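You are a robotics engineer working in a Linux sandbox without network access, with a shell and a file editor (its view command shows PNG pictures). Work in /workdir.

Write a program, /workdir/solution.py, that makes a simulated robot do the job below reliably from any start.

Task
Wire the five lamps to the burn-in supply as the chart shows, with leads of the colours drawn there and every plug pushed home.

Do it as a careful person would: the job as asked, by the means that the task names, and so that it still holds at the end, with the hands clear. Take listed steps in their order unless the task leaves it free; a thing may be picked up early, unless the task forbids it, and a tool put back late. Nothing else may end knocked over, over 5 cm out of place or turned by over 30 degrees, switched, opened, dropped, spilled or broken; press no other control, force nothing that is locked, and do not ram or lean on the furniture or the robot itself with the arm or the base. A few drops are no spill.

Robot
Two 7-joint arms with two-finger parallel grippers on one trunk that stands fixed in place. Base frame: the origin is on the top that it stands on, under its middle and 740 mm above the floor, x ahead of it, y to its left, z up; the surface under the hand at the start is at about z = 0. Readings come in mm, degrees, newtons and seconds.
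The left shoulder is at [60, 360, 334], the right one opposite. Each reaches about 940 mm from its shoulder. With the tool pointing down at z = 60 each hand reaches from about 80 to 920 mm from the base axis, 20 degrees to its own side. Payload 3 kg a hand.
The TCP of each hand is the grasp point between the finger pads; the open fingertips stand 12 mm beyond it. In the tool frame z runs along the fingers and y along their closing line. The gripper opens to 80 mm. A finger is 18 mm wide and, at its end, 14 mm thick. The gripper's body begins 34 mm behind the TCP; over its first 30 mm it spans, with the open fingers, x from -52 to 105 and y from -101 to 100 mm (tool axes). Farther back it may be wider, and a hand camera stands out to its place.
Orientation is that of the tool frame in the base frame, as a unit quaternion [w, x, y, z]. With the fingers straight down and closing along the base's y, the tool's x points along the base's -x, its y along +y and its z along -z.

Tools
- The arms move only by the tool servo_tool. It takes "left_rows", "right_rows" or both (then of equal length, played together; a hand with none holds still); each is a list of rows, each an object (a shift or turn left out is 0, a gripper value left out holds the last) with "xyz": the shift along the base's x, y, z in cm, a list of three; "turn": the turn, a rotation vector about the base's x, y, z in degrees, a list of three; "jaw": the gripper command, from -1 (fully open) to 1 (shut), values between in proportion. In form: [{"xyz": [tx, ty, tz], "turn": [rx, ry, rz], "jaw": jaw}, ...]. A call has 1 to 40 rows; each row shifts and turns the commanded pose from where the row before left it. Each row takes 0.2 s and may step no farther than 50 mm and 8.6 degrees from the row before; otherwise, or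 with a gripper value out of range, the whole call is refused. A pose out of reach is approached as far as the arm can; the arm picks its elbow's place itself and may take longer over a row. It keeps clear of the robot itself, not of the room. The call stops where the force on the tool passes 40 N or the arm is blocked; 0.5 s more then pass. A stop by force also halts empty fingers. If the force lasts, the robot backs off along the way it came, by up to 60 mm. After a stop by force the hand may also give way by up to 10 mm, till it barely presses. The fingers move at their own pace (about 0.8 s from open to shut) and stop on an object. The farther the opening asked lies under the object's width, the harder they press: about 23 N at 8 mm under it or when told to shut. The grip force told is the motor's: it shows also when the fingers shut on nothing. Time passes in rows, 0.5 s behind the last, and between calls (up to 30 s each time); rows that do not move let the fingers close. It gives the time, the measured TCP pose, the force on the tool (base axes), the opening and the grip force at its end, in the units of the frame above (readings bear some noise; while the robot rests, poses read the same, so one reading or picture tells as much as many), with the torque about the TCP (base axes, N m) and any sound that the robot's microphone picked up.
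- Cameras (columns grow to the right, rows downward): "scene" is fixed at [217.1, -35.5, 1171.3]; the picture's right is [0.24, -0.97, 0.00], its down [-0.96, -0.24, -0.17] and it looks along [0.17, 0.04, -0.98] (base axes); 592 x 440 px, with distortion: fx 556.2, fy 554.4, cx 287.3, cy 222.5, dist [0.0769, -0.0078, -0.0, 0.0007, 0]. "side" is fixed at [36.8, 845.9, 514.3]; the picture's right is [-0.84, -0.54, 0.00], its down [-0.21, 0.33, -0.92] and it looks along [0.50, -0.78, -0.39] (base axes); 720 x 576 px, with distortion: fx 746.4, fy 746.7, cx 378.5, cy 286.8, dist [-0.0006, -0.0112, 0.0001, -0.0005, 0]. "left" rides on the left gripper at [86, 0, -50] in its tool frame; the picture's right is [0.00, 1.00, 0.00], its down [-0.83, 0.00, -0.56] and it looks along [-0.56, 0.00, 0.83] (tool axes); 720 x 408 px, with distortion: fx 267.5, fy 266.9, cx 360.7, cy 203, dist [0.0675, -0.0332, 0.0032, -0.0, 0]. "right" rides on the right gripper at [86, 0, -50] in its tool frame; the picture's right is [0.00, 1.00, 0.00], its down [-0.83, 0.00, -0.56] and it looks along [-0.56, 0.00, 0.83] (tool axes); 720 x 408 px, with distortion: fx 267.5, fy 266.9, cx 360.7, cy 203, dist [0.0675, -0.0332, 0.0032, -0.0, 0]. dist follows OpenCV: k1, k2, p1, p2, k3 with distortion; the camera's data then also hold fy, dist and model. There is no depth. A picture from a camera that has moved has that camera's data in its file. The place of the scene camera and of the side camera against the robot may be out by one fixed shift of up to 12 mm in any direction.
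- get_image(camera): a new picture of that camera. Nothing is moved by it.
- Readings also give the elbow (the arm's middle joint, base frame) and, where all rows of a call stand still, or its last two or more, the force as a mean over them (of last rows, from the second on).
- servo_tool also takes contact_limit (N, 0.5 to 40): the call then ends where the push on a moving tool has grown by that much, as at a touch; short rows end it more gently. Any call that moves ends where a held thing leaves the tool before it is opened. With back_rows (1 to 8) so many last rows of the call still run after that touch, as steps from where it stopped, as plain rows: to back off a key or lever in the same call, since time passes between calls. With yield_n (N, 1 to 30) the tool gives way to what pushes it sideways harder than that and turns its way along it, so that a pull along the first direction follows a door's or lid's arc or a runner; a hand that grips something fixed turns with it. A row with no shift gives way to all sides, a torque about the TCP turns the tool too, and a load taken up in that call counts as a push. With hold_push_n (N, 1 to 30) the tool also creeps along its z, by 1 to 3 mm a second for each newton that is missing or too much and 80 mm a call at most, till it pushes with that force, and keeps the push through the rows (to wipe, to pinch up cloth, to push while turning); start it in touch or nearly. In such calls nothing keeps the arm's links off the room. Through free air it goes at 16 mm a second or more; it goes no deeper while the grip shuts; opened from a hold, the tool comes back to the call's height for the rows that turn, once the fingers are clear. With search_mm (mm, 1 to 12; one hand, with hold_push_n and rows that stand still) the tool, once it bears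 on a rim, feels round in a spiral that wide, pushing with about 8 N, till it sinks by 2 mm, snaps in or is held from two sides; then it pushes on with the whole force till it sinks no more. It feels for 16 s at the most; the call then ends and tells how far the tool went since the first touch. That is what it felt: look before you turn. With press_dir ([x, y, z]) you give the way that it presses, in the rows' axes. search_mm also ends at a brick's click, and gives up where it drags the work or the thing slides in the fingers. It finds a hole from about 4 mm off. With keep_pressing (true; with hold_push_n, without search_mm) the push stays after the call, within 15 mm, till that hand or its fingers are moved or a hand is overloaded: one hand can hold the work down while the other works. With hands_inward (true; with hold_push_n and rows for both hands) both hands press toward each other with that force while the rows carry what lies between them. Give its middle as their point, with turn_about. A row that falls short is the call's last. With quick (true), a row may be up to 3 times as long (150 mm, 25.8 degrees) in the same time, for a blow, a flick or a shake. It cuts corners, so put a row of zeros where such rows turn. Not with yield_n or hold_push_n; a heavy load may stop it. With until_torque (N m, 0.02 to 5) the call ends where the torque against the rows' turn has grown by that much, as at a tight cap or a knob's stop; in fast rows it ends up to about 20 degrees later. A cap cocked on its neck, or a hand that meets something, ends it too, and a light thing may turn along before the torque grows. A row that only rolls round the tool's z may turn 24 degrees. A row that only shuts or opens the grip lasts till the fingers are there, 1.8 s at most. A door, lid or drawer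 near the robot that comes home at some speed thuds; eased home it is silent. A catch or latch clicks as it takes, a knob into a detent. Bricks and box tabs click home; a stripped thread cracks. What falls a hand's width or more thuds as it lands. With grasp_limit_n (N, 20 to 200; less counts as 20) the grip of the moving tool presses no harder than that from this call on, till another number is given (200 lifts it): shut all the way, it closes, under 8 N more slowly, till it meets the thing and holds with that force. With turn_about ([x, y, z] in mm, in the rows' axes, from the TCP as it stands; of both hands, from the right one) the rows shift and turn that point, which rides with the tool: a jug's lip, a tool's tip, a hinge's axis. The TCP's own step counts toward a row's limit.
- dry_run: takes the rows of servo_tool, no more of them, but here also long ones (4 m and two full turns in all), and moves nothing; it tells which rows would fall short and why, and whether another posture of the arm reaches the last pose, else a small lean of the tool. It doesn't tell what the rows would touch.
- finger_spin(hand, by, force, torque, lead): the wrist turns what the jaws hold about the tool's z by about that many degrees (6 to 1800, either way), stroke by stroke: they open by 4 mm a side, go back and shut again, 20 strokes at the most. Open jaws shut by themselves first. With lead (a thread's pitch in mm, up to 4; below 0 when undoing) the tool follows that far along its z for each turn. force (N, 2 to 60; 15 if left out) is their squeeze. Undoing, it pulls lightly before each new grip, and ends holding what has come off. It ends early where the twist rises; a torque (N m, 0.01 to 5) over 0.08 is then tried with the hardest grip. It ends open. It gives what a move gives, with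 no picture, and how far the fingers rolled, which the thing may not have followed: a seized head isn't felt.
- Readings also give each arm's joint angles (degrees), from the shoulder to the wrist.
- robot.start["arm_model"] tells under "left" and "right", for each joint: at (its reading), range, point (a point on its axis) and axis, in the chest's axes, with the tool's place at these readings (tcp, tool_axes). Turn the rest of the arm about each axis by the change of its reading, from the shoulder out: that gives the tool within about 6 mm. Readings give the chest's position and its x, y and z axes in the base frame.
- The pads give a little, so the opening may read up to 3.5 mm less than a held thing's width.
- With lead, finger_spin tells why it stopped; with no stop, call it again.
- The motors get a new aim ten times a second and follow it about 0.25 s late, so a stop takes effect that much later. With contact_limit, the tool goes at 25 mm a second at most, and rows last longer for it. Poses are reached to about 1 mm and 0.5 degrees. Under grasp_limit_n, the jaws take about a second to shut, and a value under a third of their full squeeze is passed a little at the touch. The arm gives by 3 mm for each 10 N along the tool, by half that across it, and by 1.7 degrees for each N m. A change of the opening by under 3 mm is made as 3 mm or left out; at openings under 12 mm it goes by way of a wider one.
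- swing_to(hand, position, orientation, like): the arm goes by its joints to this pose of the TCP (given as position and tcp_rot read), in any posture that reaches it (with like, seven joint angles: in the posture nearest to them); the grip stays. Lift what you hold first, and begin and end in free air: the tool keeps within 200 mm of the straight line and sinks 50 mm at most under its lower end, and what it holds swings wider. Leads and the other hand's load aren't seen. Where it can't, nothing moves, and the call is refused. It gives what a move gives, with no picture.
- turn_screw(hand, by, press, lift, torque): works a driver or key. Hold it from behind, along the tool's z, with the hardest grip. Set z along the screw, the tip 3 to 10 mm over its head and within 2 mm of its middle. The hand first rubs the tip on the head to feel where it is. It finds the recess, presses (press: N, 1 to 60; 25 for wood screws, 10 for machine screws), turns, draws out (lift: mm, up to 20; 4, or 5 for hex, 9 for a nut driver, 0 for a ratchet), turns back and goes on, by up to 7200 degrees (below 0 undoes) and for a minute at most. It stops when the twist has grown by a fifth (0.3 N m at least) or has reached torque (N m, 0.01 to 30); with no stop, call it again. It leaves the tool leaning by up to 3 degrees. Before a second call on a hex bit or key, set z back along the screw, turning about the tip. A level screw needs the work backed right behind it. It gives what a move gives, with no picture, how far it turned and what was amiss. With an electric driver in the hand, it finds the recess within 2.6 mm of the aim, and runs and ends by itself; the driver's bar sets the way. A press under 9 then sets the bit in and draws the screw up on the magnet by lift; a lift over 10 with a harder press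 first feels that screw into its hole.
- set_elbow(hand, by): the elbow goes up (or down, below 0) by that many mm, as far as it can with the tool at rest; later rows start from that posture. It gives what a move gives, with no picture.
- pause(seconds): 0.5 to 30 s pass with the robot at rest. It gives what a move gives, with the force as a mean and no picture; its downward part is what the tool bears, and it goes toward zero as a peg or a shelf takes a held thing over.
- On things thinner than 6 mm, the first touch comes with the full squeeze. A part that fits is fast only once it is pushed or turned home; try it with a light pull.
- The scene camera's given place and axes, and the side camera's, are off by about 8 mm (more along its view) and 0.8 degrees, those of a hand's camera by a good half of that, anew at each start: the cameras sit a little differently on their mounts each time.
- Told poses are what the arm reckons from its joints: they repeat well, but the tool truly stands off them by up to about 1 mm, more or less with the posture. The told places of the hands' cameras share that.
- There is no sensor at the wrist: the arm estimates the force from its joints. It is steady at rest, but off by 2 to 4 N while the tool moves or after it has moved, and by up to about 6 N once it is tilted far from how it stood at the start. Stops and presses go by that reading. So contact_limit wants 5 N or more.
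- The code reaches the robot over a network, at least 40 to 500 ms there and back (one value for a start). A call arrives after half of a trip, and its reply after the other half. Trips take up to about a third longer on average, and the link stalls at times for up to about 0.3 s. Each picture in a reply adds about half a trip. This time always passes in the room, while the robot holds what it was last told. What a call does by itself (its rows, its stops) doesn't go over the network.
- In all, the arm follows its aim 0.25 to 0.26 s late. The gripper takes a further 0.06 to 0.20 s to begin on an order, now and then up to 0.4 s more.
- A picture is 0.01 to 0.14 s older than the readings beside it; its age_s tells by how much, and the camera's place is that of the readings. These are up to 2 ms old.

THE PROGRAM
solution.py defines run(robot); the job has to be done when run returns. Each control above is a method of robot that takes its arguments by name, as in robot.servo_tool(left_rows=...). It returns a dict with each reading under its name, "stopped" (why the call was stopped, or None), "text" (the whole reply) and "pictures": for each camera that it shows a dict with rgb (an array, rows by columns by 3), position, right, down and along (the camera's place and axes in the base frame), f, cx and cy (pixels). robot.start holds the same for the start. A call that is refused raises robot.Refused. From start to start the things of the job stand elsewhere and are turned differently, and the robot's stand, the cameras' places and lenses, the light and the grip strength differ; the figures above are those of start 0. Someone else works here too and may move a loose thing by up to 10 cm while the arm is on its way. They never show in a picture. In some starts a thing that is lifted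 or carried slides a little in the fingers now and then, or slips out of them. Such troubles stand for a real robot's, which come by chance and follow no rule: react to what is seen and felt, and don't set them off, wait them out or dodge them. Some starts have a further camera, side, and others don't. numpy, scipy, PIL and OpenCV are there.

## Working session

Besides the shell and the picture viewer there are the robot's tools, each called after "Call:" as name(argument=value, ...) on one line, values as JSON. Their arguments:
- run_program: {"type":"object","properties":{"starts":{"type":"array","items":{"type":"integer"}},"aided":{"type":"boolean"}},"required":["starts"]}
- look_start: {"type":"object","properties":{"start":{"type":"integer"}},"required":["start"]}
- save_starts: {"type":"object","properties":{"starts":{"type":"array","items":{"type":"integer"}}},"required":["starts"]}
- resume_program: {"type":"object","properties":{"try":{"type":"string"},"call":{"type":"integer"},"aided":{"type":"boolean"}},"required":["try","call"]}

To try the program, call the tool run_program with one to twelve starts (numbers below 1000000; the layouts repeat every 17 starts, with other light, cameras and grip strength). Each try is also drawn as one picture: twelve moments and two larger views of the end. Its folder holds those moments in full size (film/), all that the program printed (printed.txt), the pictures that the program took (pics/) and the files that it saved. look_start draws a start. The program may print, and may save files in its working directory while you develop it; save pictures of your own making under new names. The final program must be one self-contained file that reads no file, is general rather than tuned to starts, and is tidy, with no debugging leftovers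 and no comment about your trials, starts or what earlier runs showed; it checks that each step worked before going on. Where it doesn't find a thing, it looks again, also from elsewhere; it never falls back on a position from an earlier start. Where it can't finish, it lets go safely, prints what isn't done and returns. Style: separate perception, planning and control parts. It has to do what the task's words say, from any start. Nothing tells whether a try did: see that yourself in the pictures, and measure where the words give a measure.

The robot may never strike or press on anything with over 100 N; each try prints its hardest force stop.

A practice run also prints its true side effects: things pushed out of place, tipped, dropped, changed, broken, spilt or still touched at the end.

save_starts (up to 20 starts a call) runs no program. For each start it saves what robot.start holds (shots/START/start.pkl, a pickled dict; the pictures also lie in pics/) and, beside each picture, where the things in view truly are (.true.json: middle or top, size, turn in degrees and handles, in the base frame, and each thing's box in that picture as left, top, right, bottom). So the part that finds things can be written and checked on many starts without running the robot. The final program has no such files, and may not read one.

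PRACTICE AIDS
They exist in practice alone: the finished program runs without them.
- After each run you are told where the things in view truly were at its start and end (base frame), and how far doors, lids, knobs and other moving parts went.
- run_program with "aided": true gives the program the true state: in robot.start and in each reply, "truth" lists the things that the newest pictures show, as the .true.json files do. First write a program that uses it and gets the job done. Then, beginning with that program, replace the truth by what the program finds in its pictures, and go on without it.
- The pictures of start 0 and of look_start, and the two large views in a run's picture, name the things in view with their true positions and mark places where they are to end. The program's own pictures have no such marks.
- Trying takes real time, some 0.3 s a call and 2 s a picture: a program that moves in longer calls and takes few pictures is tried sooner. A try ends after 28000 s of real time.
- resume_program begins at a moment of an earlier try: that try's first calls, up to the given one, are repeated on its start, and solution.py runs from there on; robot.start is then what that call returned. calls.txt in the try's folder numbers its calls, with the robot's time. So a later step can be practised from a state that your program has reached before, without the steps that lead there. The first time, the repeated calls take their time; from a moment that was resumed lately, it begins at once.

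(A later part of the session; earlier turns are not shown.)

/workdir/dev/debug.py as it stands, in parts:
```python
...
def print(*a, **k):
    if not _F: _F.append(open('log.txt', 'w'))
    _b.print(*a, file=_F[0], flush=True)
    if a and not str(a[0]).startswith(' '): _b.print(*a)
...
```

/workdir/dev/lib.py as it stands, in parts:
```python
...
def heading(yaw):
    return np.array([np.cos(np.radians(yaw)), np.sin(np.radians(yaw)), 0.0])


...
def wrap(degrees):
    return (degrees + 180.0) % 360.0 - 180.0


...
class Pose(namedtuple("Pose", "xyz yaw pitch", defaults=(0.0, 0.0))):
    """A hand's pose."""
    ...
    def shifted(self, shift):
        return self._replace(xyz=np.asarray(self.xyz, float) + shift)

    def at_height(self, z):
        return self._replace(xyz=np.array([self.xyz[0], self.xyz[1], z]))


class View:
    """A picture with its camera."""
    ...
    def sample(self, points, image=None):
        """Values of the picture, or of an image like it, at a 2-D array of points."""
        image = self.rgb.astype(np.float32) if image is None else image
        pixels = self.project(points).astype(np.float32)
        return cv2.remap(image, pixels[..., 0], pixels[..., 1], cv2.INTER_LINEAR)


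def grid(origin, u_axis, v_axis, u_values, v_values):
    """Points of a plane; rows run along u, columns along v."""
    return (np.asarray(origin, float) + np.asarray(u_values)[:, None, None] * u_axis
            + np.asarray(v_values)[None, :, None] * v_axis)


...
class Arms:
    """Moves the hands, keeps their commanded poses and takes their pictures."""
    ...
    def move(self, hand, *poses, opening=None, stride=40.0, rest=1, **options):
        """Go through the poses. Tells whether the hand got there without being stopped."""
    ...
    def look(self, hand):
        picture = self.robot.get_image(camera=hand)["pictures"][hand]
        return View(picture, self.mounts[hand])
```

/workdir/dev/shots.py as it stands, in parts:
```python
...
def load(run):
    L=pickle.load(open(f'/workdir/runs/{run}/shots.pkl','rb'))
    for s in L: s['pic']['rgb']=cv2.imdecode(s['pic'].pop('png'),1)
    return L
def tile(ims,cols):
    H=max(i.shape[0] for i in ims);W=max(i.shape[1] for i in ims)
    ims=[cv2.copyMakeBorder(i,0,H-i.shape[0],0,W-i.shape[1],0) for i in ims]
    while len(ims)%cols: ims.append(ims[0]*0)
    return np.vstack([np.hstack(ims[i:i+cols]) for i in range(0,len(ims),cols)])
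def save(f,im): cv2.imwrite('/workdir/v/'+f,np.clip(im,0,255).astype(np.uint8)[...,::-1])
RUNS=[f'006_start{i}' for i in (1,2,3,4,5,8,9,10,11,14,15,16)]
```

```bash
cd /workdir; cat dev/debug.py dev/shots.py dev/mont.py dev/x_collect.py dev/build.sh
```

```text
# ---------------- development hooks ----------------
import pickle as _pickle, time as _time, traceback as _tb
_LOG = []
import builtins as _b
_F = []
def print(*a, **k):
    if not _F: _F.append(open('log.txt', 'w'))
    _b.print(*a, file=_F[0], flush=True)
    if a and not str(a[0]).startswith(' '): _b.print(*a)
class _Spy:
    def __init__(s, robot):
        s._r = robot; s.start = robot.start; s.Refused = robot.Refused; s.n = 0; s.last = robot.start
    def __getattr__(s, name):
        f = getattr(s._r, name)
        def call(**kw):
            s.n += 1
            try:
                r = f(**kw)
            except s.Refused as e:
                print(f'  #{s.n} {name} REFUSED {e}'); raise
            if name == 'get_image':
                cam = kw['camera']; p = dict(r['pictures'][cam])
                p['png'] = cv2.imencode('.png', p.pop('rgb'))[1]
                _LOG.append(dict(n=s.n, cam=cam, pic=p, truth=r.get('truth'), state={k: v for k, v in s.last.items() if k.startswith(('left', 'right'))}, tag=_TAG[0], by=_tb.extract_stack()[-4].name + '/' + _tb.extract_stack()[-3].name))
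                print(f'  #{s.n} image {cam} shot{len(_LOG)-1}')
            elif name == 'dry_run':
                print(f'  #{s.n} dry', r['text'][:170].replace('\n', ' | '))
            else:
                s.last = r
                h = kw.get('hand') or ('left' if 'left_rows' in kw else 'right')
                ex = [l for l in r['text'].split('\n') if not l.startswith(('left_', 'right_', 'chest', 'clock', 'truth', 'left joints', 'right joints'))]
                print(f"  #{s.n} {name[:5]} {h[0]} t={r['clock']:.0f} p={r[h+'_position']} F={r[h+'_contact_force']} w={r[h+'_gripper_width']} j={[round(j) for j in r[h+'_joint angles']]}", *ex)
            return r
        return call
_TAG = ['']
_run = run
def run(robot):
    t = _time.time()
    try:
        _run(_Spy(robot))
    finally:
        _pickle.dump(_LOG, open('shots.pkl', 'wb'))
        print('real time', round(_time.time() - t), 'cpu', round(_time.process_time()))
import pickle,cv2,numpy as np
def load(run):
    L=pickle.load(open(f'/workdir/runs/{run}/shots.pkl','rb'))
    for s in L: s['pic']['rgb']=cv2.imdecode(s['pic'].pop('png'),1)
    return L
def tile(ims,cols):
    H=max(i.shape[0] for i in ims);W=max(i.shape[1] for i in ims)
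    ims=[cv2.copyMakeBorder(i,0,H-i.shape[0],0,W-i.shape[1],0) for i in ims]
    while len(ims)%cols: ims.append(ims[0]*0)
    return np.vstack([np.hstack(ims[i:i+cols]) for i in range(0,len(ims),cols)])
def save(f,im): cv2.imwrite('/workdir/v/'+f,np.clip(im,0,255).astype(np.uint8)[...,::-1])
RUNS=[f'006_start{i}' for i in (1,2,3,4,5,8,9,10,11,14,15,16)]
import sys,cv2,numpy as np,os
# usage: mont.py out cols scale files...
out,cols,sc=sys.argv[1],int(sys.argv[2]),float(sys.argv[3])
ims=[]
for f in sys.argv[4:]:
    im=cv2.imread(f)
    if 'left' in os.path.basename(f) or 'right' in os.path.basename(f): im=im[::-1,::-1]
    im=cv2.resize(np.ascontiguousarray(im),None,fx=sc,fy=sc,interpolation=cv2.INTER_CUBIC if sc>1 else cv2.INTER_AREA)
    cv2.putText(im,os.path.basename(f)[:-4],(5,15),0,0.5,(0,255,255),1)
    ims.append(im)
H=max(i.shape[0] for i in ims);W=max(i.shape[1] for i in ims)
ims=[cv2.copyMakeBorder(i,0,H-i.shape[0],0,W-i.shape[1],0) for i in ims]
while len(ims)%cols: ims.append(ims[0]*0)
cv2.imwrite(out,np.vstack([np.hstack(ims[i:i+cols]) for i in range(0,len(ims),cols)]))
def run(robot):
    A = Arms(robot)
    park = {h: Pose(np.array([330., 520*SIDE[h], 420.]), 0, 0) for h in HANDS}
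    for h in HANDS: A.move(h, A.aim[h].at_height(400), Pose(np.array([400., 360*SIDE[h], 400]), 0, 0))
    _TAG[0]='chart'
    A.move('left', Pose(np.array([400., 340, 380]), 0, -22)); A.look('left')
    _TAG[0]='over'
    for h in HANDS: A.move(h, Pose(np.array([400., 360*SIDE[h], 380]), 0, 20)); A.look(h)
    A.move('left', park['left'])
    A.move('right', Pose(np.array([430., 0, 380]), 0, 15)); v = A.look('right')
    S = find_supply(v); print(' coarse', S.origin, S.yaw)
    for h in HANDS[::-1]:
        pics=[]; _TAG[0]='cal'
        A.move(h, Pose(S.world([-70,0,260]), S.yaw, 0))
        for x,y,z,yaw,pitch in [(-50,0,175,0,-15),(-40,70*SIDE[h],150,-35*SIDE[h],-10),(-55,0,90,0,0),(-50,-60*SIDE[h],150,10*SIDE[h],-10)]:
            A.move(h, Pose(S.world([x,y,z]), S.yaw+yaw, pitch)); pics.append(A.look(h).picture)
        r = calibrate(pics, S)
        print(' CAL', h, None if r is None else (np.round(r[0],2), np.round(r[1].origin,2), round(r[1].yaw,2)))
        if r: A.mounts[h]=r[0]
        _TAG[0]='hover'
        A.move(h, A.aim[h].at_height(200))
        seen=set()
        for t in robot.start['truth']:
            if 'plug' in t['name'] and t['centre'][1]*SIDE[h]>0 and t['name'] not in seen:
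                seen.add(t['name'])
                p=Pose(np.array(t['centre']), wrap(2*(t['yaw']+90))/2, 0)
                A.move(h, A.aim[h].at_height(170), p.at_height(170), p.at_height(110), opening=80); A.look(h)
        A.move(h, A.aim[h].at_height(200), park[h])
#!/bin/bash
# build.sh [extra files...]
cd /workdir; cat src/*.py "$@" > solution.py; python3 -c "import ast;ast.parse(open('/workdir/solution.py').read())"; cat src/*.py > dev/lib.py
```

```bash
cd /workdir; ls start0/pics shots/0 shots/0/pics v runs/006_start1 runs/006_start1/pics | head -120; python3 dev/mont.py v/a.png 2 1.0 start0/pics/000_scene.png start0/pics/000_side.png
```

```text
runs/006_start1:
calls.txt
film
film.png
log.txt
pics
printed.txt
shots.pkl
solution.py

runs/006_start1/pics:
000_left.json
000_left.png
000_right.json
000_right.png
000_scene.json
000_scene.png
000_side.json
000_side.png
005_left.json
005_left.png
007_left.json
007_left.png
009_right.json
009_right.png
013_right.json
013_right.png
017_right.json
017_right.png
019_right.json
019_right.png
021_right.json
021_right.png
024_right.json
024_right.png
028_right.json
028_right.png
030_right.json
030_right.png
036_left.json
036_left.png
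038_left.json
038_left.png
040_left.json
040_left.png
043_left.json
043_left.png
047_left.json
047_left.png
049_left.json
049_left.png
052_left.json
052_left.png

shots/0:
pics
start.pkl

shots/0/pics:
000_left.json
000_left.png
000_left.true.json
000_right.json
000_right.png
000_right.true.json
000_scene.json
000_scene.png
000_scene.true.json
000_side.json
000_side.png
000_side.true.json

start0/pics:
000_left.json
000_left.png
000_right.json
000_right.png
000_scene.json
000_scene.png
000_side.json
000_side.png

v:
a.png
b.png
m0.png
m1.png
m2.png
```

View /workdir/v/a.png

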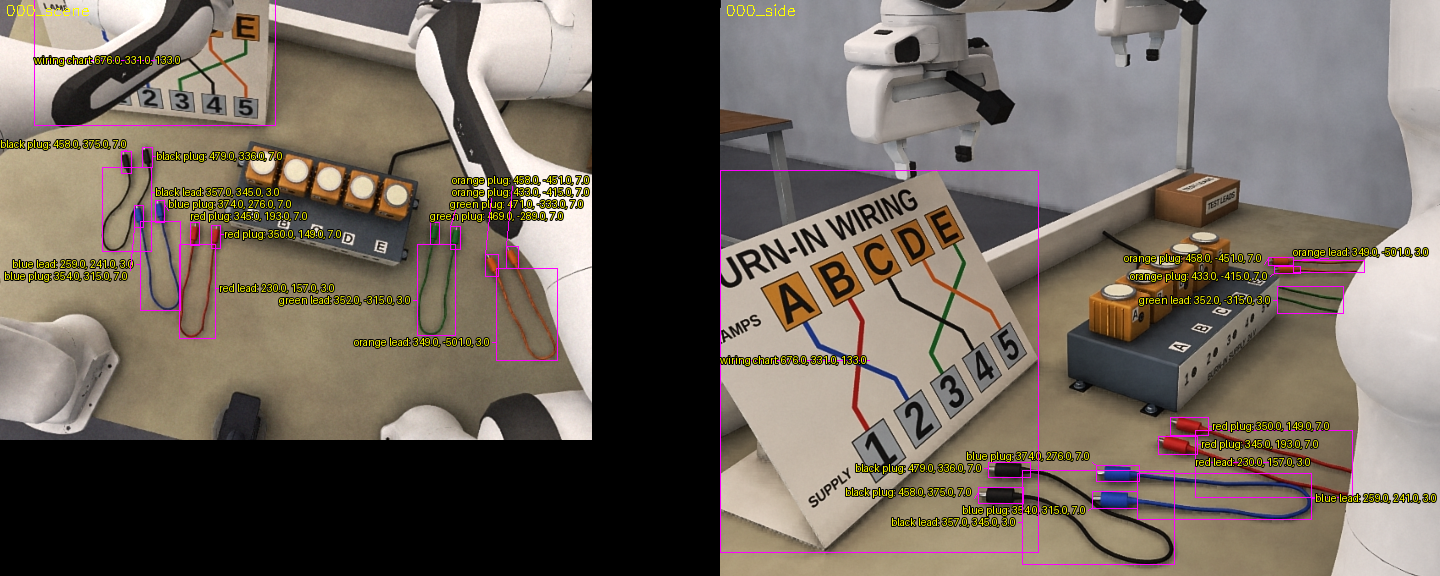

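```bash
cd /workdir/dev; cat t5.py t6.py base.py | head -90; python3 - <<'E'
import pickle
print(pickle.load(open('cal.pkl','rb')))
from shots import *
L=load(RUNS[0])
print([ (i,s['cam'],s['tag']) for i,s in enumerate(L)])
print(L[1]['truth'])
E
```

```text
from lib import *; from shots import *
cal=pickle.load(open('cal.pkl','rb'))
D={c:[] for c in COLOURS}; ims=[]
for r in RUNS:
    L=load(r); m=cal[r][0]
    for s in L:
        if s['tag'] not in('over','hover'): continue
        v=View(s['pic'],m[s['cam']]); rgb=v.rgb.astype(float)
        tab=np.median(rgb[:250].reshape(-1,3),0) if s['tag']=='over' and s['n']<12 else None
        if s['tag']=='over' and s is not L[3]: cal[r][0][s['cam']+'t']=tab
        tab=cal[r][0][s['cam']+'t']
        for t in s['truth']:
            if 'plug' in t['name'] and v.shows(t['centre'],10) and t['centre'][1]*SIDE[s['cam']]>0 and s is not L[3]:
                u=v.project(t['centre']).round().astype(int)
                if u[1]<260: D[t['name'].split()[0]].append(rgb[u[1]-1:u[1]+2,u[0]-1:u[0]+2].mean((0,1))/tab)
    print(r,m['leftt'],m['rightt'])
    ims.append(L[0]['pic']['rgb'][::-1,::-1][:,60:660])
for c,d in D.items():
    d=np.array(d); ang=np.degrees(np.arctan2(d[:,2]-d[:,1],d[:,0]-d[:,1]))
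    print(c,len(d),np.round(np.percentile(d,[5,50,95],axis=0),2).tolist(),np.round(np.percentile(ang,[1,5,50,95,99])))
save('a.png',cv2.resize(tile([ims[i] for i in (0,4,6,9,10,11)],3),None,fx=1,fy=1))
from lib import *; from shots import *
cal=pickle.load(open('cal.pkl','rb'))
ims=[]
for r,k in (('006_start15',0),('006_start15',1),('006_start5',0)):
    L=load(r); m=cal[r][0]; t=[t for t in L[0]['truth'] if 'chart' in t['name']][0]
    F=Frame(*t['centre'][:2],t['yaw']+90); v=View(L[k]['pic'],m['left']); a=np.radians(28)
    im=v.sample(F.world(grid([-96.5,0,0],np.array([np.sin(a),0,np.cos(a)]),heading(90),np.arange(320,-20,-.75),np.arange(225,-225,-.75)))).astype(np.uint8).copy()
    for y in range(-200,201,50): cv2.line(im,(int((225-y)/.75),0),(int((225-y)/.75),999),(0,255,255),1)
    for s in range(0,301,50): cv2.line(im,(0,int((320-s)/.75)),(999,int((320-s)/.75)),(0,255,255),1)
    ims.append(im)
def box(lo,hi): return np.array([[x,y,z] for x in(lo[0],hi[0]) for y in (lo[1],hi[1]) for z in (lo[2],hi[2])],float)
for r,k in (('006_start8',1),('006_start8',2),('006_start8',3)):
    L=load(r); m=cal[r][0]; S=Frame(*cal[r][1][:2],cal[r][2]); v=View(L[k]['pic'],m[L[k]['cam']])
    im=cv2.resize(v.rgb,None,fx=3,fy=3,interpolation=cv2.INTER_CUBIC)
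    for lo,hi in [((0,-172,0),(170,172,68)),((80,-160,68),(138,160,128)),((18,-198,0),(44,198,2)),((126,-198,0),(152,198,2))]:
        B=S.world(box(lo,hi))
        for i in range(8):
            for j in (1,2,4):
                if i&j==0: cv2.polylines(im,[(v.project(np.linspace(B[i],B[i|j],20))*3+1).round().astype(np.int32)],False,(0,255,255),1)
    c=(v.project(S.world([80,0,60]))*3).astype(int); x0=np.clip(c[0]-300,0,2160-600) if k<3 else c[0]-100;y0=np.clip(c[1]-230,0,1224-454)
    ims.append(im[y0:y0+454,x0:x0+600][::-1,::-1])
save('a.png',tile(ims,3))
import numpy as np, pickle, time
from scipy.spatial.transform import Rotation as Rot
DOWN = np.array([[-1.,0,0],[0,1,0],[0,0,-1]])
def rz(a): return Rot.from_euler('z',a,degrees=True).as_matrix()
def ry(a): return Rot.from_euler('y',a,degrees=True).as_matrix()
def rx(a): return Rot.from_euler('x',a,degrees=True).as_matrix()
class Rig:
    def __init__(s,robot):
        s.r=robot; s.last=robot.start; s.log=[]
        s.cmd={h:s.pose(h) for h in('left','right')}
    def pose(s,h):
        q=s.last[h+'_tcp_rot']
        return np.array(s.last[h+'_position']), Rot.from_quat([q[1],q[2],q[3],q[0]]).as_matrix()
    def move(s,h,p=None,R=None,w=None,step=40,still=1,**kw):
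        p0,R0=s.cmd[h]
        if R is None: R=R0
        if p is None: p=p0
        d=np.array(p)-p0; rv=Rot.from_matrix(R@R0.T).as_rotvec(degrees=True)
        n=int(max(1,np.ceil(np.linalg.norm(d)/step),np.ceil(np.linalg.norm(rv)/8)))
        rows=[{'xyz':(d/n/10).tolist(),'turn':(rv/n).tolist()} for _ in range(n)]+[{} for _ in range(still)]
        for r in rows:
            r.setdefault('xyz',[0,0,0])
            if w is not None: r['jaw']=1-w/40
        s.last=s.r.servo_tool(**{h+'_rows':rows},**kw)
        L=s.last
        s.cmd[h]=s.pose(h) if L['stopped'] else (np.array(p,float),R)
        print(h[0],np.round(p,1),'err',np.round(s.pose(h)[0]-p,1),np.round(Rot.from_matrix(s.pose(h)[1]@R.T).as_rotvec(degrees=True),1),'F',L[h+'_contact_force'],'T',L[h+'_torque'],'w',L[h+'_gripper_width'],L[h+'_grip_force'],L['stopped'],'clk',L['clock'],s.extra())
        return s.last
    def extra(s):
        return [l for l in s.last['text'].split('\n') if not l.startswith(('left','right','chest','clock','truth'))]
    def truth(s,col,r=None):
        print('   truth',[(t['centre'],t['yaw']+90,t['tilt'],t['foot_top_z']) for t in (r or s.last)['truth'] if t['name']==col+' plug'])
    def shot(s,cam,tag=''):
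        r=s.r.get_image(camera=cam)
        d=dict(r['pictures'][cam]); d['cam']=cam; d['tag']=tag
        if cam in('left','right'): d['tcp'],d['R']=s.pose(cam); d['w']=s.last[cam+'_gripper_width']
        d['truth']=r.get('truth')
        s.log.append(d); s.img=r
        return d
    def save(s):
        pickle.dump(s.log,open('shots.pkl','wb'))
{'006_start1': ({'left': array([ 1.48484755,  2.13500643, -1.36380158, -0.5440179 ,  0.00806408,
        0.3330049 ]), 'right': array([-5.37478201,  1.68330718, -5.76421156,  0.09008156, -0.03939087,
        0.38267366])}, array([379.02209982, -51.23428829,   0.        ]), np.float64(0.24002058701976722)), '006_start2': ({'left': array([-5.73903834, -4.16022998, -7.99923023, -0.56557195,  0.13047231,
        0.00943608]), 'right': array([ 6.69805029e+00,  1.58536363e+00, -4.53343854e+00, -4.81491395e-01,
        5.54447963e-03,  4.21595084e-01])}, array([ 379.57127234, -100.06214291,    0.        ]), np.float64(-0.19542785819653735)), '006_start3': ({'left': array([ 0.9688243 ,  3.5679646 ,  7.10197292,  0.02504615, -0.23731094,
        0.37430168]), 'right': array([ 4.74891672,  0.93307646,  1.02968466,  0.24328158, -0.17150643,
        0.44622318])}, array([380.00269732, -50.62923363,   0.        ]), np.float64(-0.5056631880671363)), '006_start4': ({'left': array([-4.95134941, -2.12283812, -3.17857306, -0.43491841,  0.2782729 ,
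        0.06374397]), 'right': array([ 5.27644193,  1.50345215,  0.32779073,  0.09272895, -0.56787654,
       -0.08589748])}, array([380.11164215, -48.9913297 ,   0.        ]), np.float64(-0.03765979004506776)), '006_start5': ({'left': array([ 2.05578444,  3.95252236, -3.24512457,  0.42678898, -0.26319909,
        0.12874315]), 'right': array([ 2.41332887,  1.55497264, -9.13062175,  0.05082174, -0.32396558,
        0.09110308])}, array([329.32253269, -49.51315183,   0.        ]), np.float64(-0.4099394834386347)), '006_start8': ({'left': array([-1.32467972, -2.44390892,  8.9498315 , -0.31490218,  0.35705221,
        0.29518417]), 'right': array([-0.76752232,  1.17952152,  9.42321513, -0.50318797, -0.4046905 ,
        0.24941043])}, array([378.9330779 , -49.96139288,   0.        ]), np.float64(-0.22036216755593205)), '006_start9': ({'left': array([ 4.17464256,  1.47300145,  4.28156218, -0.35278558, -0.32877549,
        0.25965214]), 'right': array([-0.27248829,  4.86734314,  1.54124971,  0.21312009,  0.07996734,
       -0.03383635])}, array([ 331.04351276, -152.05166541,    0.        ]), np.float64(0.5436500709302347)), '006_start10': ({'left': array([-2.54381894,  2.32117183, -0.86082571, -0.43656396, -0.03242163,
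       -0.00874462]), 'right': array([ 5.31601397, -0.51435241,  0.82158678,  0.04606335, -0.30143699,
       -0.10981219])}, array([380.38131507, -48.85605728,   0.        ]), np.float64(-0.24825885378917845)), '006_start11': ({'left': array([-4.03996778e+00, -2.76488831e+00, -1.83634030e+00, -3.00972740e-01,
       -1.74226405e-01,  5.90531202e-04]), 'right': array([ 6.34546831,  1.33387272, -0.4782094 ,  0.27321901, -0.83833693,
        0.24489384])}, array([329.72786933, -48.84944724,   0.        ]), np.float64(-0.3847631816391169)), '006_start14': ({'left': array([ 1.08115485, -1.72141423,  5.62789519, -0.38304273,  0.30372428,
       -0.08521991]), 'right': array([ 1.63202557, -6.96305687, 10.7059109 , -0.74762557,  0.04318037,
        0.11344574])}, array([3.79665415e+02, 3.07243421e-01, 0.00000000e+00]), np.float64(-0.0012436401155640252)), '006_start15': ({'left': array([ 1.06894262, -4.60903564, -3.37105192,  0.41287164,  0.60447074,
       -0.26959344]), 'right': array([-6.58940093,  0.04810099, -3.28610084, -0.06360812, -0.23893898,
       -0.14642114])}, array([ 329.78761188, -149.79627227,    0.        ]), np.float64(-0.1781567159015974)), '006_start16': ({'left': array([-5.18744611, -1.93206993,  1.40010001,  0.26934759,  0.48682406,
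       -0.58540604]), 'right': array([ 3.04640289, -1.37602686, -4.96583065, -0.2201962 ,  0.10405945,
        0.11571323])}, array([380.30230549,  51.02976147,   0.        ]), np.float64(-0.2988483701352267)), '005_start0': ({'left': array([ 1.06300115, -0.95372541, 10.88060923, -0.20118717, -0.10401343,
       -0.46277938]), 'right': array([ 0.56090635,  3.97905185,  6.58838078,  0.68367853, -0.12999487,
       -0.54663695])}, array([380.00723302, -48.91938984,   0.        ]), np.float64(-0.20110349110983475))}
[(0, 'left', 'chart'), (1, 'left', 'over'), (2, 'right', 'over'), (3, 'right', 'over'), (4, 'right', 'cal'), (5, 'right', 'cal'), (6, 'right', 'cal'), (7, 'right', 'cal'), (8, 'right', 'hover'), (9, 'right', 'hover'), (10, 'left', 'cal'), (11, 'left', 'cal'), (12, 'left', 'cal'), (13, 'left', 'cal'), (14, 'left', 'hover'), (15, 'left', 'hover'), (16, 'left', 'hover')]
[{'name': 'red lead', 'centre': [338.0, 140.0, 3.0], 'corners': [[436.0, 153.0, 8.0], [421.0, 194.0, 7.0], [255.0, 124.0, 2.0], [265.0, 97.0, 2.0]], 'top_z': 8.0}, {'name': 'red plug', 'centre': [441.0, 202.0, 7.0], 'size': [14.0, 14.0, 48.0], 'yaw': -70.0, 'tilt': 90, 'foot_top_z': [0.0, 14.0]}, {'name': 'red plug', 'centre': [457.0, 160.0, 7.0], 'size': [14.0, 14.0, 48.0], 'yaw': -70.0, 'tilt': 89, 'foot_top_z': [0.0, 15.0]}, {'name': 'blue lead', 'centre': [284.0, 329.0, 3.0], 'corners': [[382.0, 317.0, 7.0], [212.0, 367.0, 2.0], [202.0, 339.0, 2.0], [367.0, 276.0, 7.0]], 'top_z': 7.0}, {'name': 'blue plug', 'centre': [402.0, 310.0, 7.0], 'size': [14.0, 14.0, 48.0], 'yaw': -110.0, 'tilt': 90, 'foot_top_z': [0.0, 14.0]}, {'name': 'blue plug', 'centre': [387.0, 268.0, 7.0], 'size': [14.0, 14.0, 48.0], 'yaw': -110.0, 'tilt': 90, 'foot_top_z': [0.0, 14.0]}, {'name': 'green lead', 'centre': [449.0, -272.0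, 3.0], 'corners': [[537.0, -296.0, 7.0], [552.0, -255.0, 7.0], [368.0, -258.0, 2.0], [368.0, -291.0, 2.0]], 'top_z': 7.0}, {'name': 'green plug', 'centre': [572.0, -262.0, 7.0], 'size': [14.0, 14.0, 48.0], 'yaw': -109.0, 'tilt': 90, 'foot_top_z': [0.0, 14.0]}, {'name': 'green plug', 'centre': [558.0, -304.0, 7.0], 'size': [14.0, 14.0, 48.0], 'yaw': -109.0, 'tilt': 90, 'foot_top_z': [0.0, 14.0]}, {'name': 'black lead', 'centre': [310.0, 426.0, 3.0], 'corners': [[408.0, 441.0, 7.0], [230.0, 446.0, 2.0], [229.0, 414.0, 2.0], [405.0, 397.0, 7.0]], 'top_z': 7.0}, {'name': 'black plug', 'centre': [430.0, 439.0, 7.0], 'size': [14.0, 14.0, 48.0], 'yaw': -94.0, 'tilt': 90, 'foot_top_z': [0.0, 14.0]}, {'name': 'black plug', 'centre': [426.0, 395.0, 7.0], 'size': [14.0, 14.0, 48.0], 'yaw': -94.0, 'tilt': 90, 'foot_top_z': [0.0, 14.0]}, {'name': 'orange lead', 'centre': [311.0, -394.0, 3.0], 'corners': [[410.0, -391.0, 7.0], [236.0, -361.0, 2.0], [227.0, -398.0, 2.0], [402.0, -434.0, 7.0]], 'top_z': 7.0}, {'name': 'orange plug', 'centre': [431.0, -395.0, 7.0], 'size': [14.0, 14.0, 48.0], 'yaw': -101.0, 'tilt': 90, 'foot_top_z': [0.0, 14.0]}, {'name': 'orange plug', 'centre': [423.0, -439.0, 7.0], 'size': [14.0, 14.0, 48.0], 'yaw': -101.0, 'tilt': 90, 'foot_top_z': [0.0, 14.0]}, {'name': 'wiring chart', 'centre': [670.0, 254.0, 133.0], 'size': [420.0, 193.0, 265.0], 'yaw': -79.0, 'tilt': 0, 'foot_top_z': [0.0, 265.0]}]
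```

```bash
cd /workdir/dev; cat > t7.py <<'E'
from lib import *; from shots import *
cal=pickle.load(open('cal.pkl','rb'))
ims=[]
for r in RUNS:
    L=load(r); m=cal[r][0]
    xs=np.arange(700,60,-2.); ys=np.arange(640,-640,-2.)
    G=grid([0,0,4],heading(0),heading(90),xs,ys)
    a=View(L[1]['pic'],m['left']).sample(G); b=View(L[2]['pic'],m['right']).sample(G)
    im=np.where((G[...,1]>cal[r][1][1])[...,None],a,b).astype(np.uint8).copy()
    cv2.putText(im,r[4:],(5,15),0,.5,(255,255,0),1)
    ims.append(im)
save('a.png',tile(ims,3))
E
python3 t7.py
```

```text
(no output)
```

View /workdir/v/a.png

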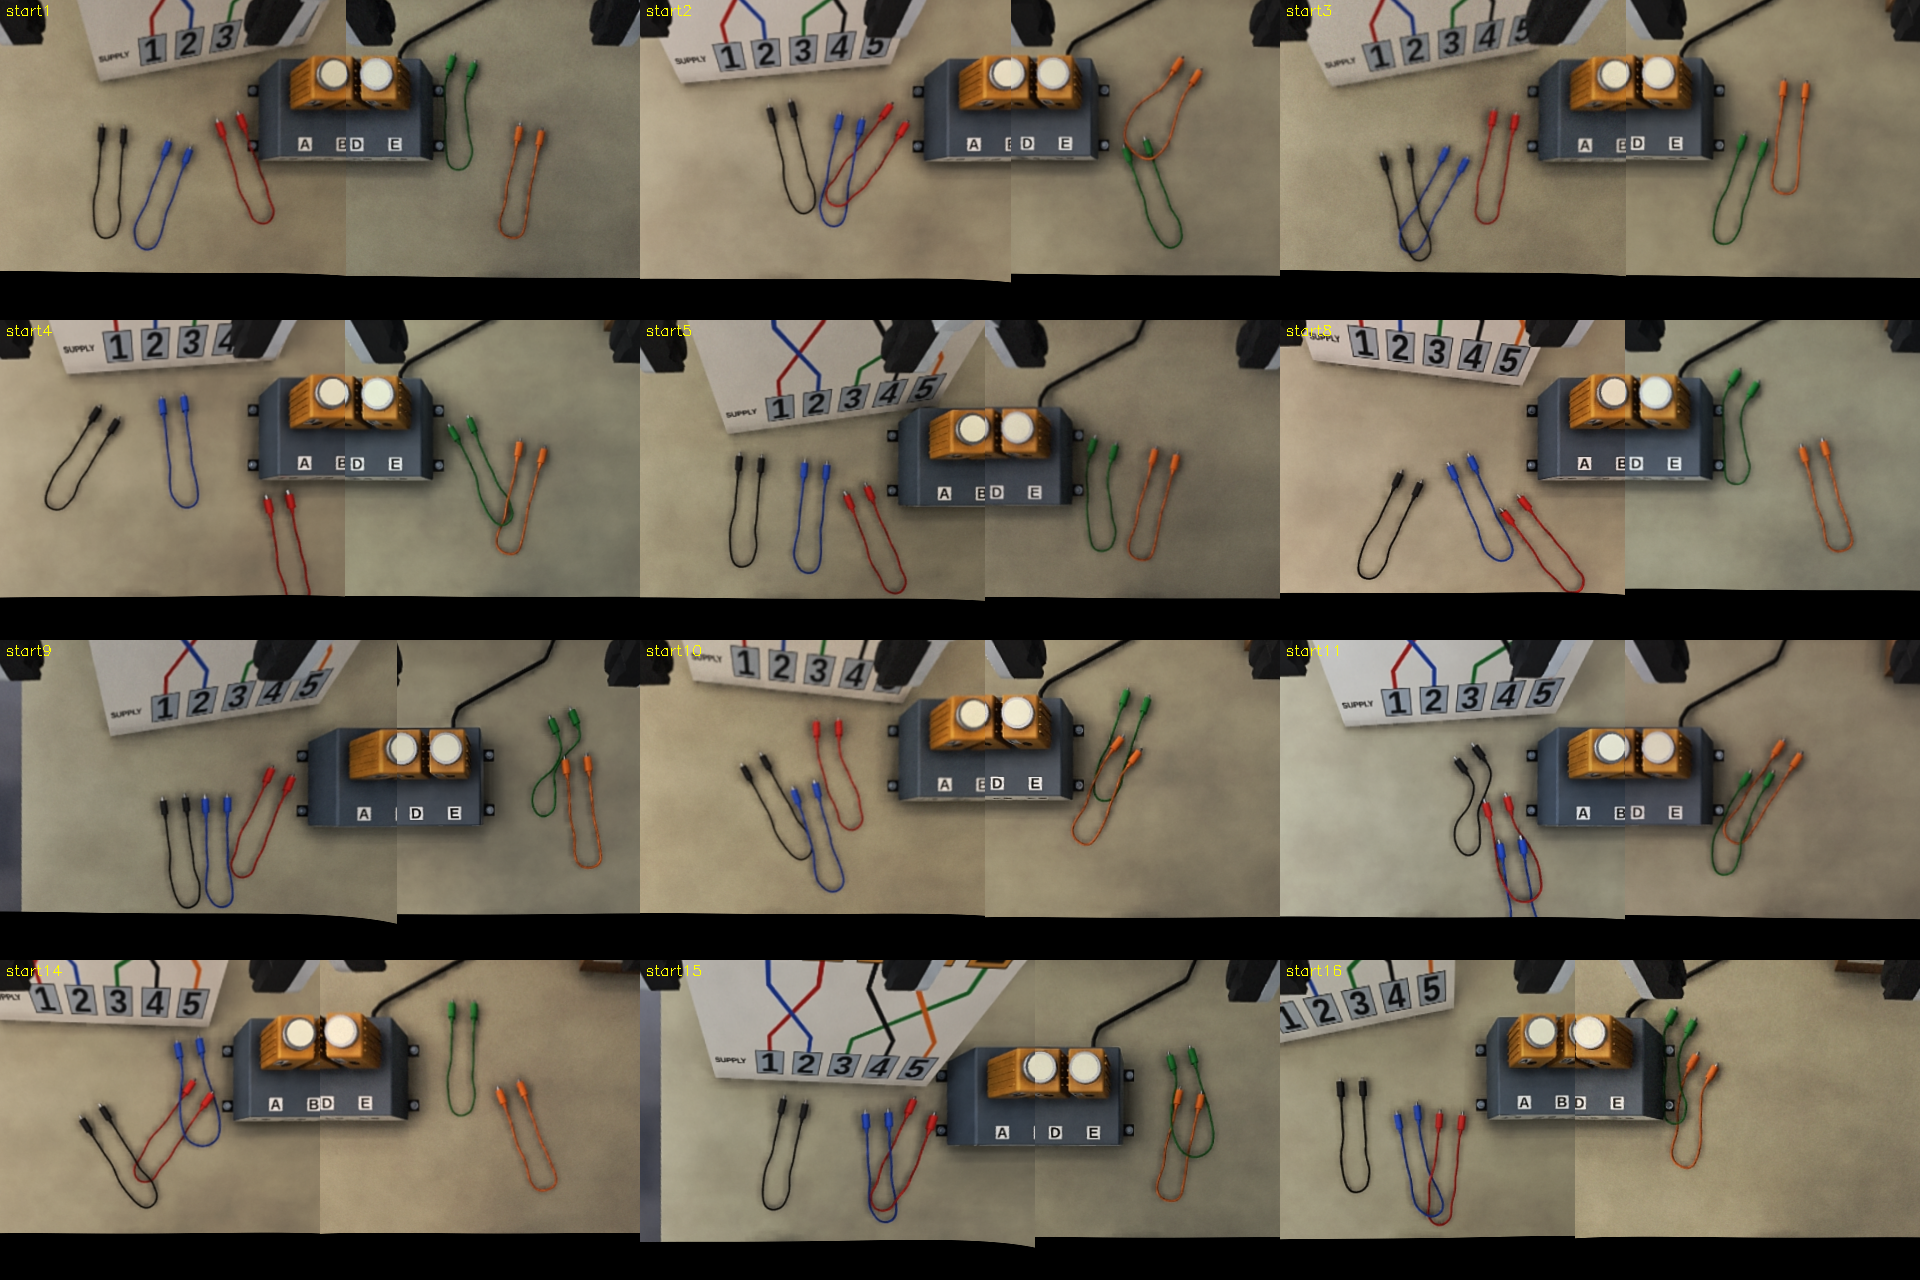

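```bash
cd /workdir; cat > dev/x_exp.py <<'E'
def P(x,y,z,yaw=0,pitch=0): return Pose(np.array([x,y,z],float),yaw,pitch)
def run(robot):
    A = Arms(robot)
    def shot(*cams):
        for c in cams: r=robot.get_image(camera=c)
        return r['truth']
    def tr(col,cam='scene'):
        t=[(t['centre'],t['yaw']+90,t['tilt']) for t in shot(cam) if t['name']==col+' plug']; print(col,t); return t
    A.move('right', A.aim['right'].at_height(400), P(400,-400,400))
    t=[t for t in robot.start['truth'] if t['name']=='black plug']; print(t)
    t=min(t,key=lambda t:t['centre'][1]); yaw=wrap(2*(t['yaw']+90))/2
    p=Pose(np.array(t['centre'])-2*heading(yaw),yaw,0)
    h='left'
    A.move(h,p.shifted([-60,0,320]),p.at_height(200),p.at_height(60),opening=34)
    A.move(h,p.at_height(14),stride=15); A.move(h,opening=0,rest=5); A.look(h)
    A.move(h,p.at_height(120)); A.look(h); shot('side')
    A.move(h,P(400,300,300,0)); shot('side')
    A.move(h,P(400,300,490,0)); shot('side'); tr('black','side'); A.look(h)
    A.move(h,P(330,150,490,0)); tr('black','side'); tr('black','side');tr('black','side')
    A.move(h,P(270,200,490,0)); tr('black','side')
    A.move(h,P(270,200,440,0),P(260,150,380,0)); tr('black','side')
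    A.move(h,P(250,20,250,0)); tr('black','side')
    A.move(h,P(260,-90,140,0),P(330,-114,60)); tr('black','side'); A.look(h)
    A.move(h,P(330,-114,46.8),P(352,-114,46.8))
    A.move(h,rest=3,hold_push_n=20,search_mm=5,press_dir=[1,0,0]); print(A.sounds)
    A.move(h,opening=34,rest=4); A.move(h,A.aim[h].at_height(200),P(400,450,400)); shot('side'); tr('black')
    # pinch green's U bottom
    h='right'
    A.move(h,P(400,-360,380,0,20),opening=80); A.look(h)
    L=[t for t in shot('scene') if t['name']=='green lead']; print(L)
E
dev/build.sh dev/x_exp.py dev/debug.py
```

```text
(no output)
```

Call:
run_program(starts=[0], aided=true)

```text
start 0: the program ran to its end; ended at 41 s after 36 calls; force stops 0; side effects: none; picture: runs/007_start0/film.png
truly, at the start (base frame, mm): red lead middle [230.0, 157.0, 3.0]; red plug middle [345.0, 193.0, 7.0], turned -83.0 degrees; red plug middle [350.0, 149.0, 7.0], turned -83.0 degrees; blue lead middle [259.0, 241.0, 3.0]; blue plug middle [354.0, 315.0, 7.0], turned -62.0 degrees; blue plug middle [374.0, 276.0, 7.0], turned -62.0 degrees; green lead middle [352.0, -315.0, 3.0]; green plug middle [469.0, -289.0, 7.0], turned -88.0 degrees; green plug middle [471.0, -333.0, 7.0], turned -88.0 degrees; black lead middle [357.0, 345.0, 3.0]; black plug middle [458.0, 375.0, 7.0], turned -61.0 degrees; black plug middle [479.0, 336.0, 7.0], turned -61.0 degrees; orange lead middle [349.0, -501.0, 3.0]; orange plug middle [433.0, -415.0, 7.0], turned -55.0 degrees; orange plug middle [458.0, -451.0, 7.0], turned -55.0 degrees; wiring chart middle [676.0, 331.0, 133.0], turned -82.0 degrees
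truly, at the end (base frame, mm): red lead middle [230.0, 157.0, 3.0]; red plug middle [345.0, 193.0, 7.0], turned -83.0 degrees; red plug middle [350.0, 149.0, 7.0], turned -83.0 degrees; blue lead middle [259.0, 241.0, 3.0]; blue plug middle [354.0, 315.0, 7.0], turned -63.0 degrees; blue plug middle [374.0, 276.0, 7.0], turned -62.0 degrees; green lead middle [352.0, -315.0, 3.0]; green plug middle [469.0, -289.0, 7.0], turned -88.0 degrees; green plug middle [471.0, -333.0, 7.0], turned -88.0 degrees; black lead middle [205.0, -28.0, 9.0]; black plug middle [131.0, 137.0, 7.0], turned 42.0 degrees; black plug middle [366.0, -115.0, 39.0], turned -90.0 degrees; orange lead middle [349.0, -501.0, 3.0]; orange plug middle [433.0, -415.0, 7.0], turned -55.0 degrees; orange plug middle [458.0, -451.0, 7.0], turned -55.0 degrees; wiring chart middle [676.0, 331.0, 133.0], turned -82.0 degrees
[{'name': 'black plug', 'centre': [458.0, 375.0, 7.0], 'size': [14.0, 14.0, 48.0], 'yaw': -61.0, 'tilt': 90, 'foot_top_z': [0.0, 14.0]}, {'name': 'black plug', 'centre': [479.0, 336.0, 7.0], 'size': [14.0, 14.0, 48.0], 'yaw': -61.0, 'tilt': 90, 'foot_top_z': [0.0, 14.0]}]
black [([407.0, 361.0, 108.0], 131.0, 6), ([402.0, 300.0, 483.0], 0.0, 94)]
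black [([374.0, 235.0, 121.0], 130.0, 9), ([332.0, 150.0, 483.0], 0.0, 94)]
black [([323.0, 229.0, 106.0], 134.0, 3), ([332.0, 150.0, 483.0], 0.0, 94)]
black [([207.0, 150.0, 103.0], 153.0, 24), ([332.0, 150.0, 483.0], 0.0, 94)]
black [([108.0, 184.0, 116.0], 162.0, 31), ([272.0, 200.0, 483.0], 0.0, 94)]
black [([122.0, 161.0, 16.0], 137.0, 49), ([262.0, 151.0, 373.0], 0.0, 94)]
black [([123.0, 139.0, 13.0], 151.0, 63), ([252.0, 20.0, 243.0], 0.0, 94)]
black [([131.0, 137.0, 7.0], 133.0, 90), ([332.0, -114.0, 53.0], 0.0, 94)]
['heard: snap']
black [([131.0, 137.0, 7.0], 132.0, 90), ([366.0, -115.0, 39.0], 0.0, 92)]
[{'name': 'green lead', 'centre': [352.0, -315.0, 3.0], 'corners': [[449.0, -333.0, 7.0], [447.0, -290.0, 7.0], [270.0, -304.0, 2.0], [272.0, -336.0, 2.0]], 'top_z': 7.0}]
real time 31 cpu 1
```

```bash
cd /workdir; ls runs/007_start0/pics/*.png | xargs -n1 basename | tr '\n' ' '; python3 dev/mont.py v/a.png 4 0.66 $(ls runs/007_start0/pics/*side.png | tail -n +2) $(ls runs/007_start0/pics/*scene.png | tail -n 1)
```

```text
000_left.png 000_right.png 000_scene.png 000_side.png 006_left.png 009_left.png 010_side.png 012_side.png 014_side.png 015_side.png 016_left.png 019_side.png 020_side.png 021_side.png 023_side.png 025_side.png 028_side.png 030_side.png 031_left.png 038_side.png 039_scene.png 041_right.png 042_scene.png 
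```

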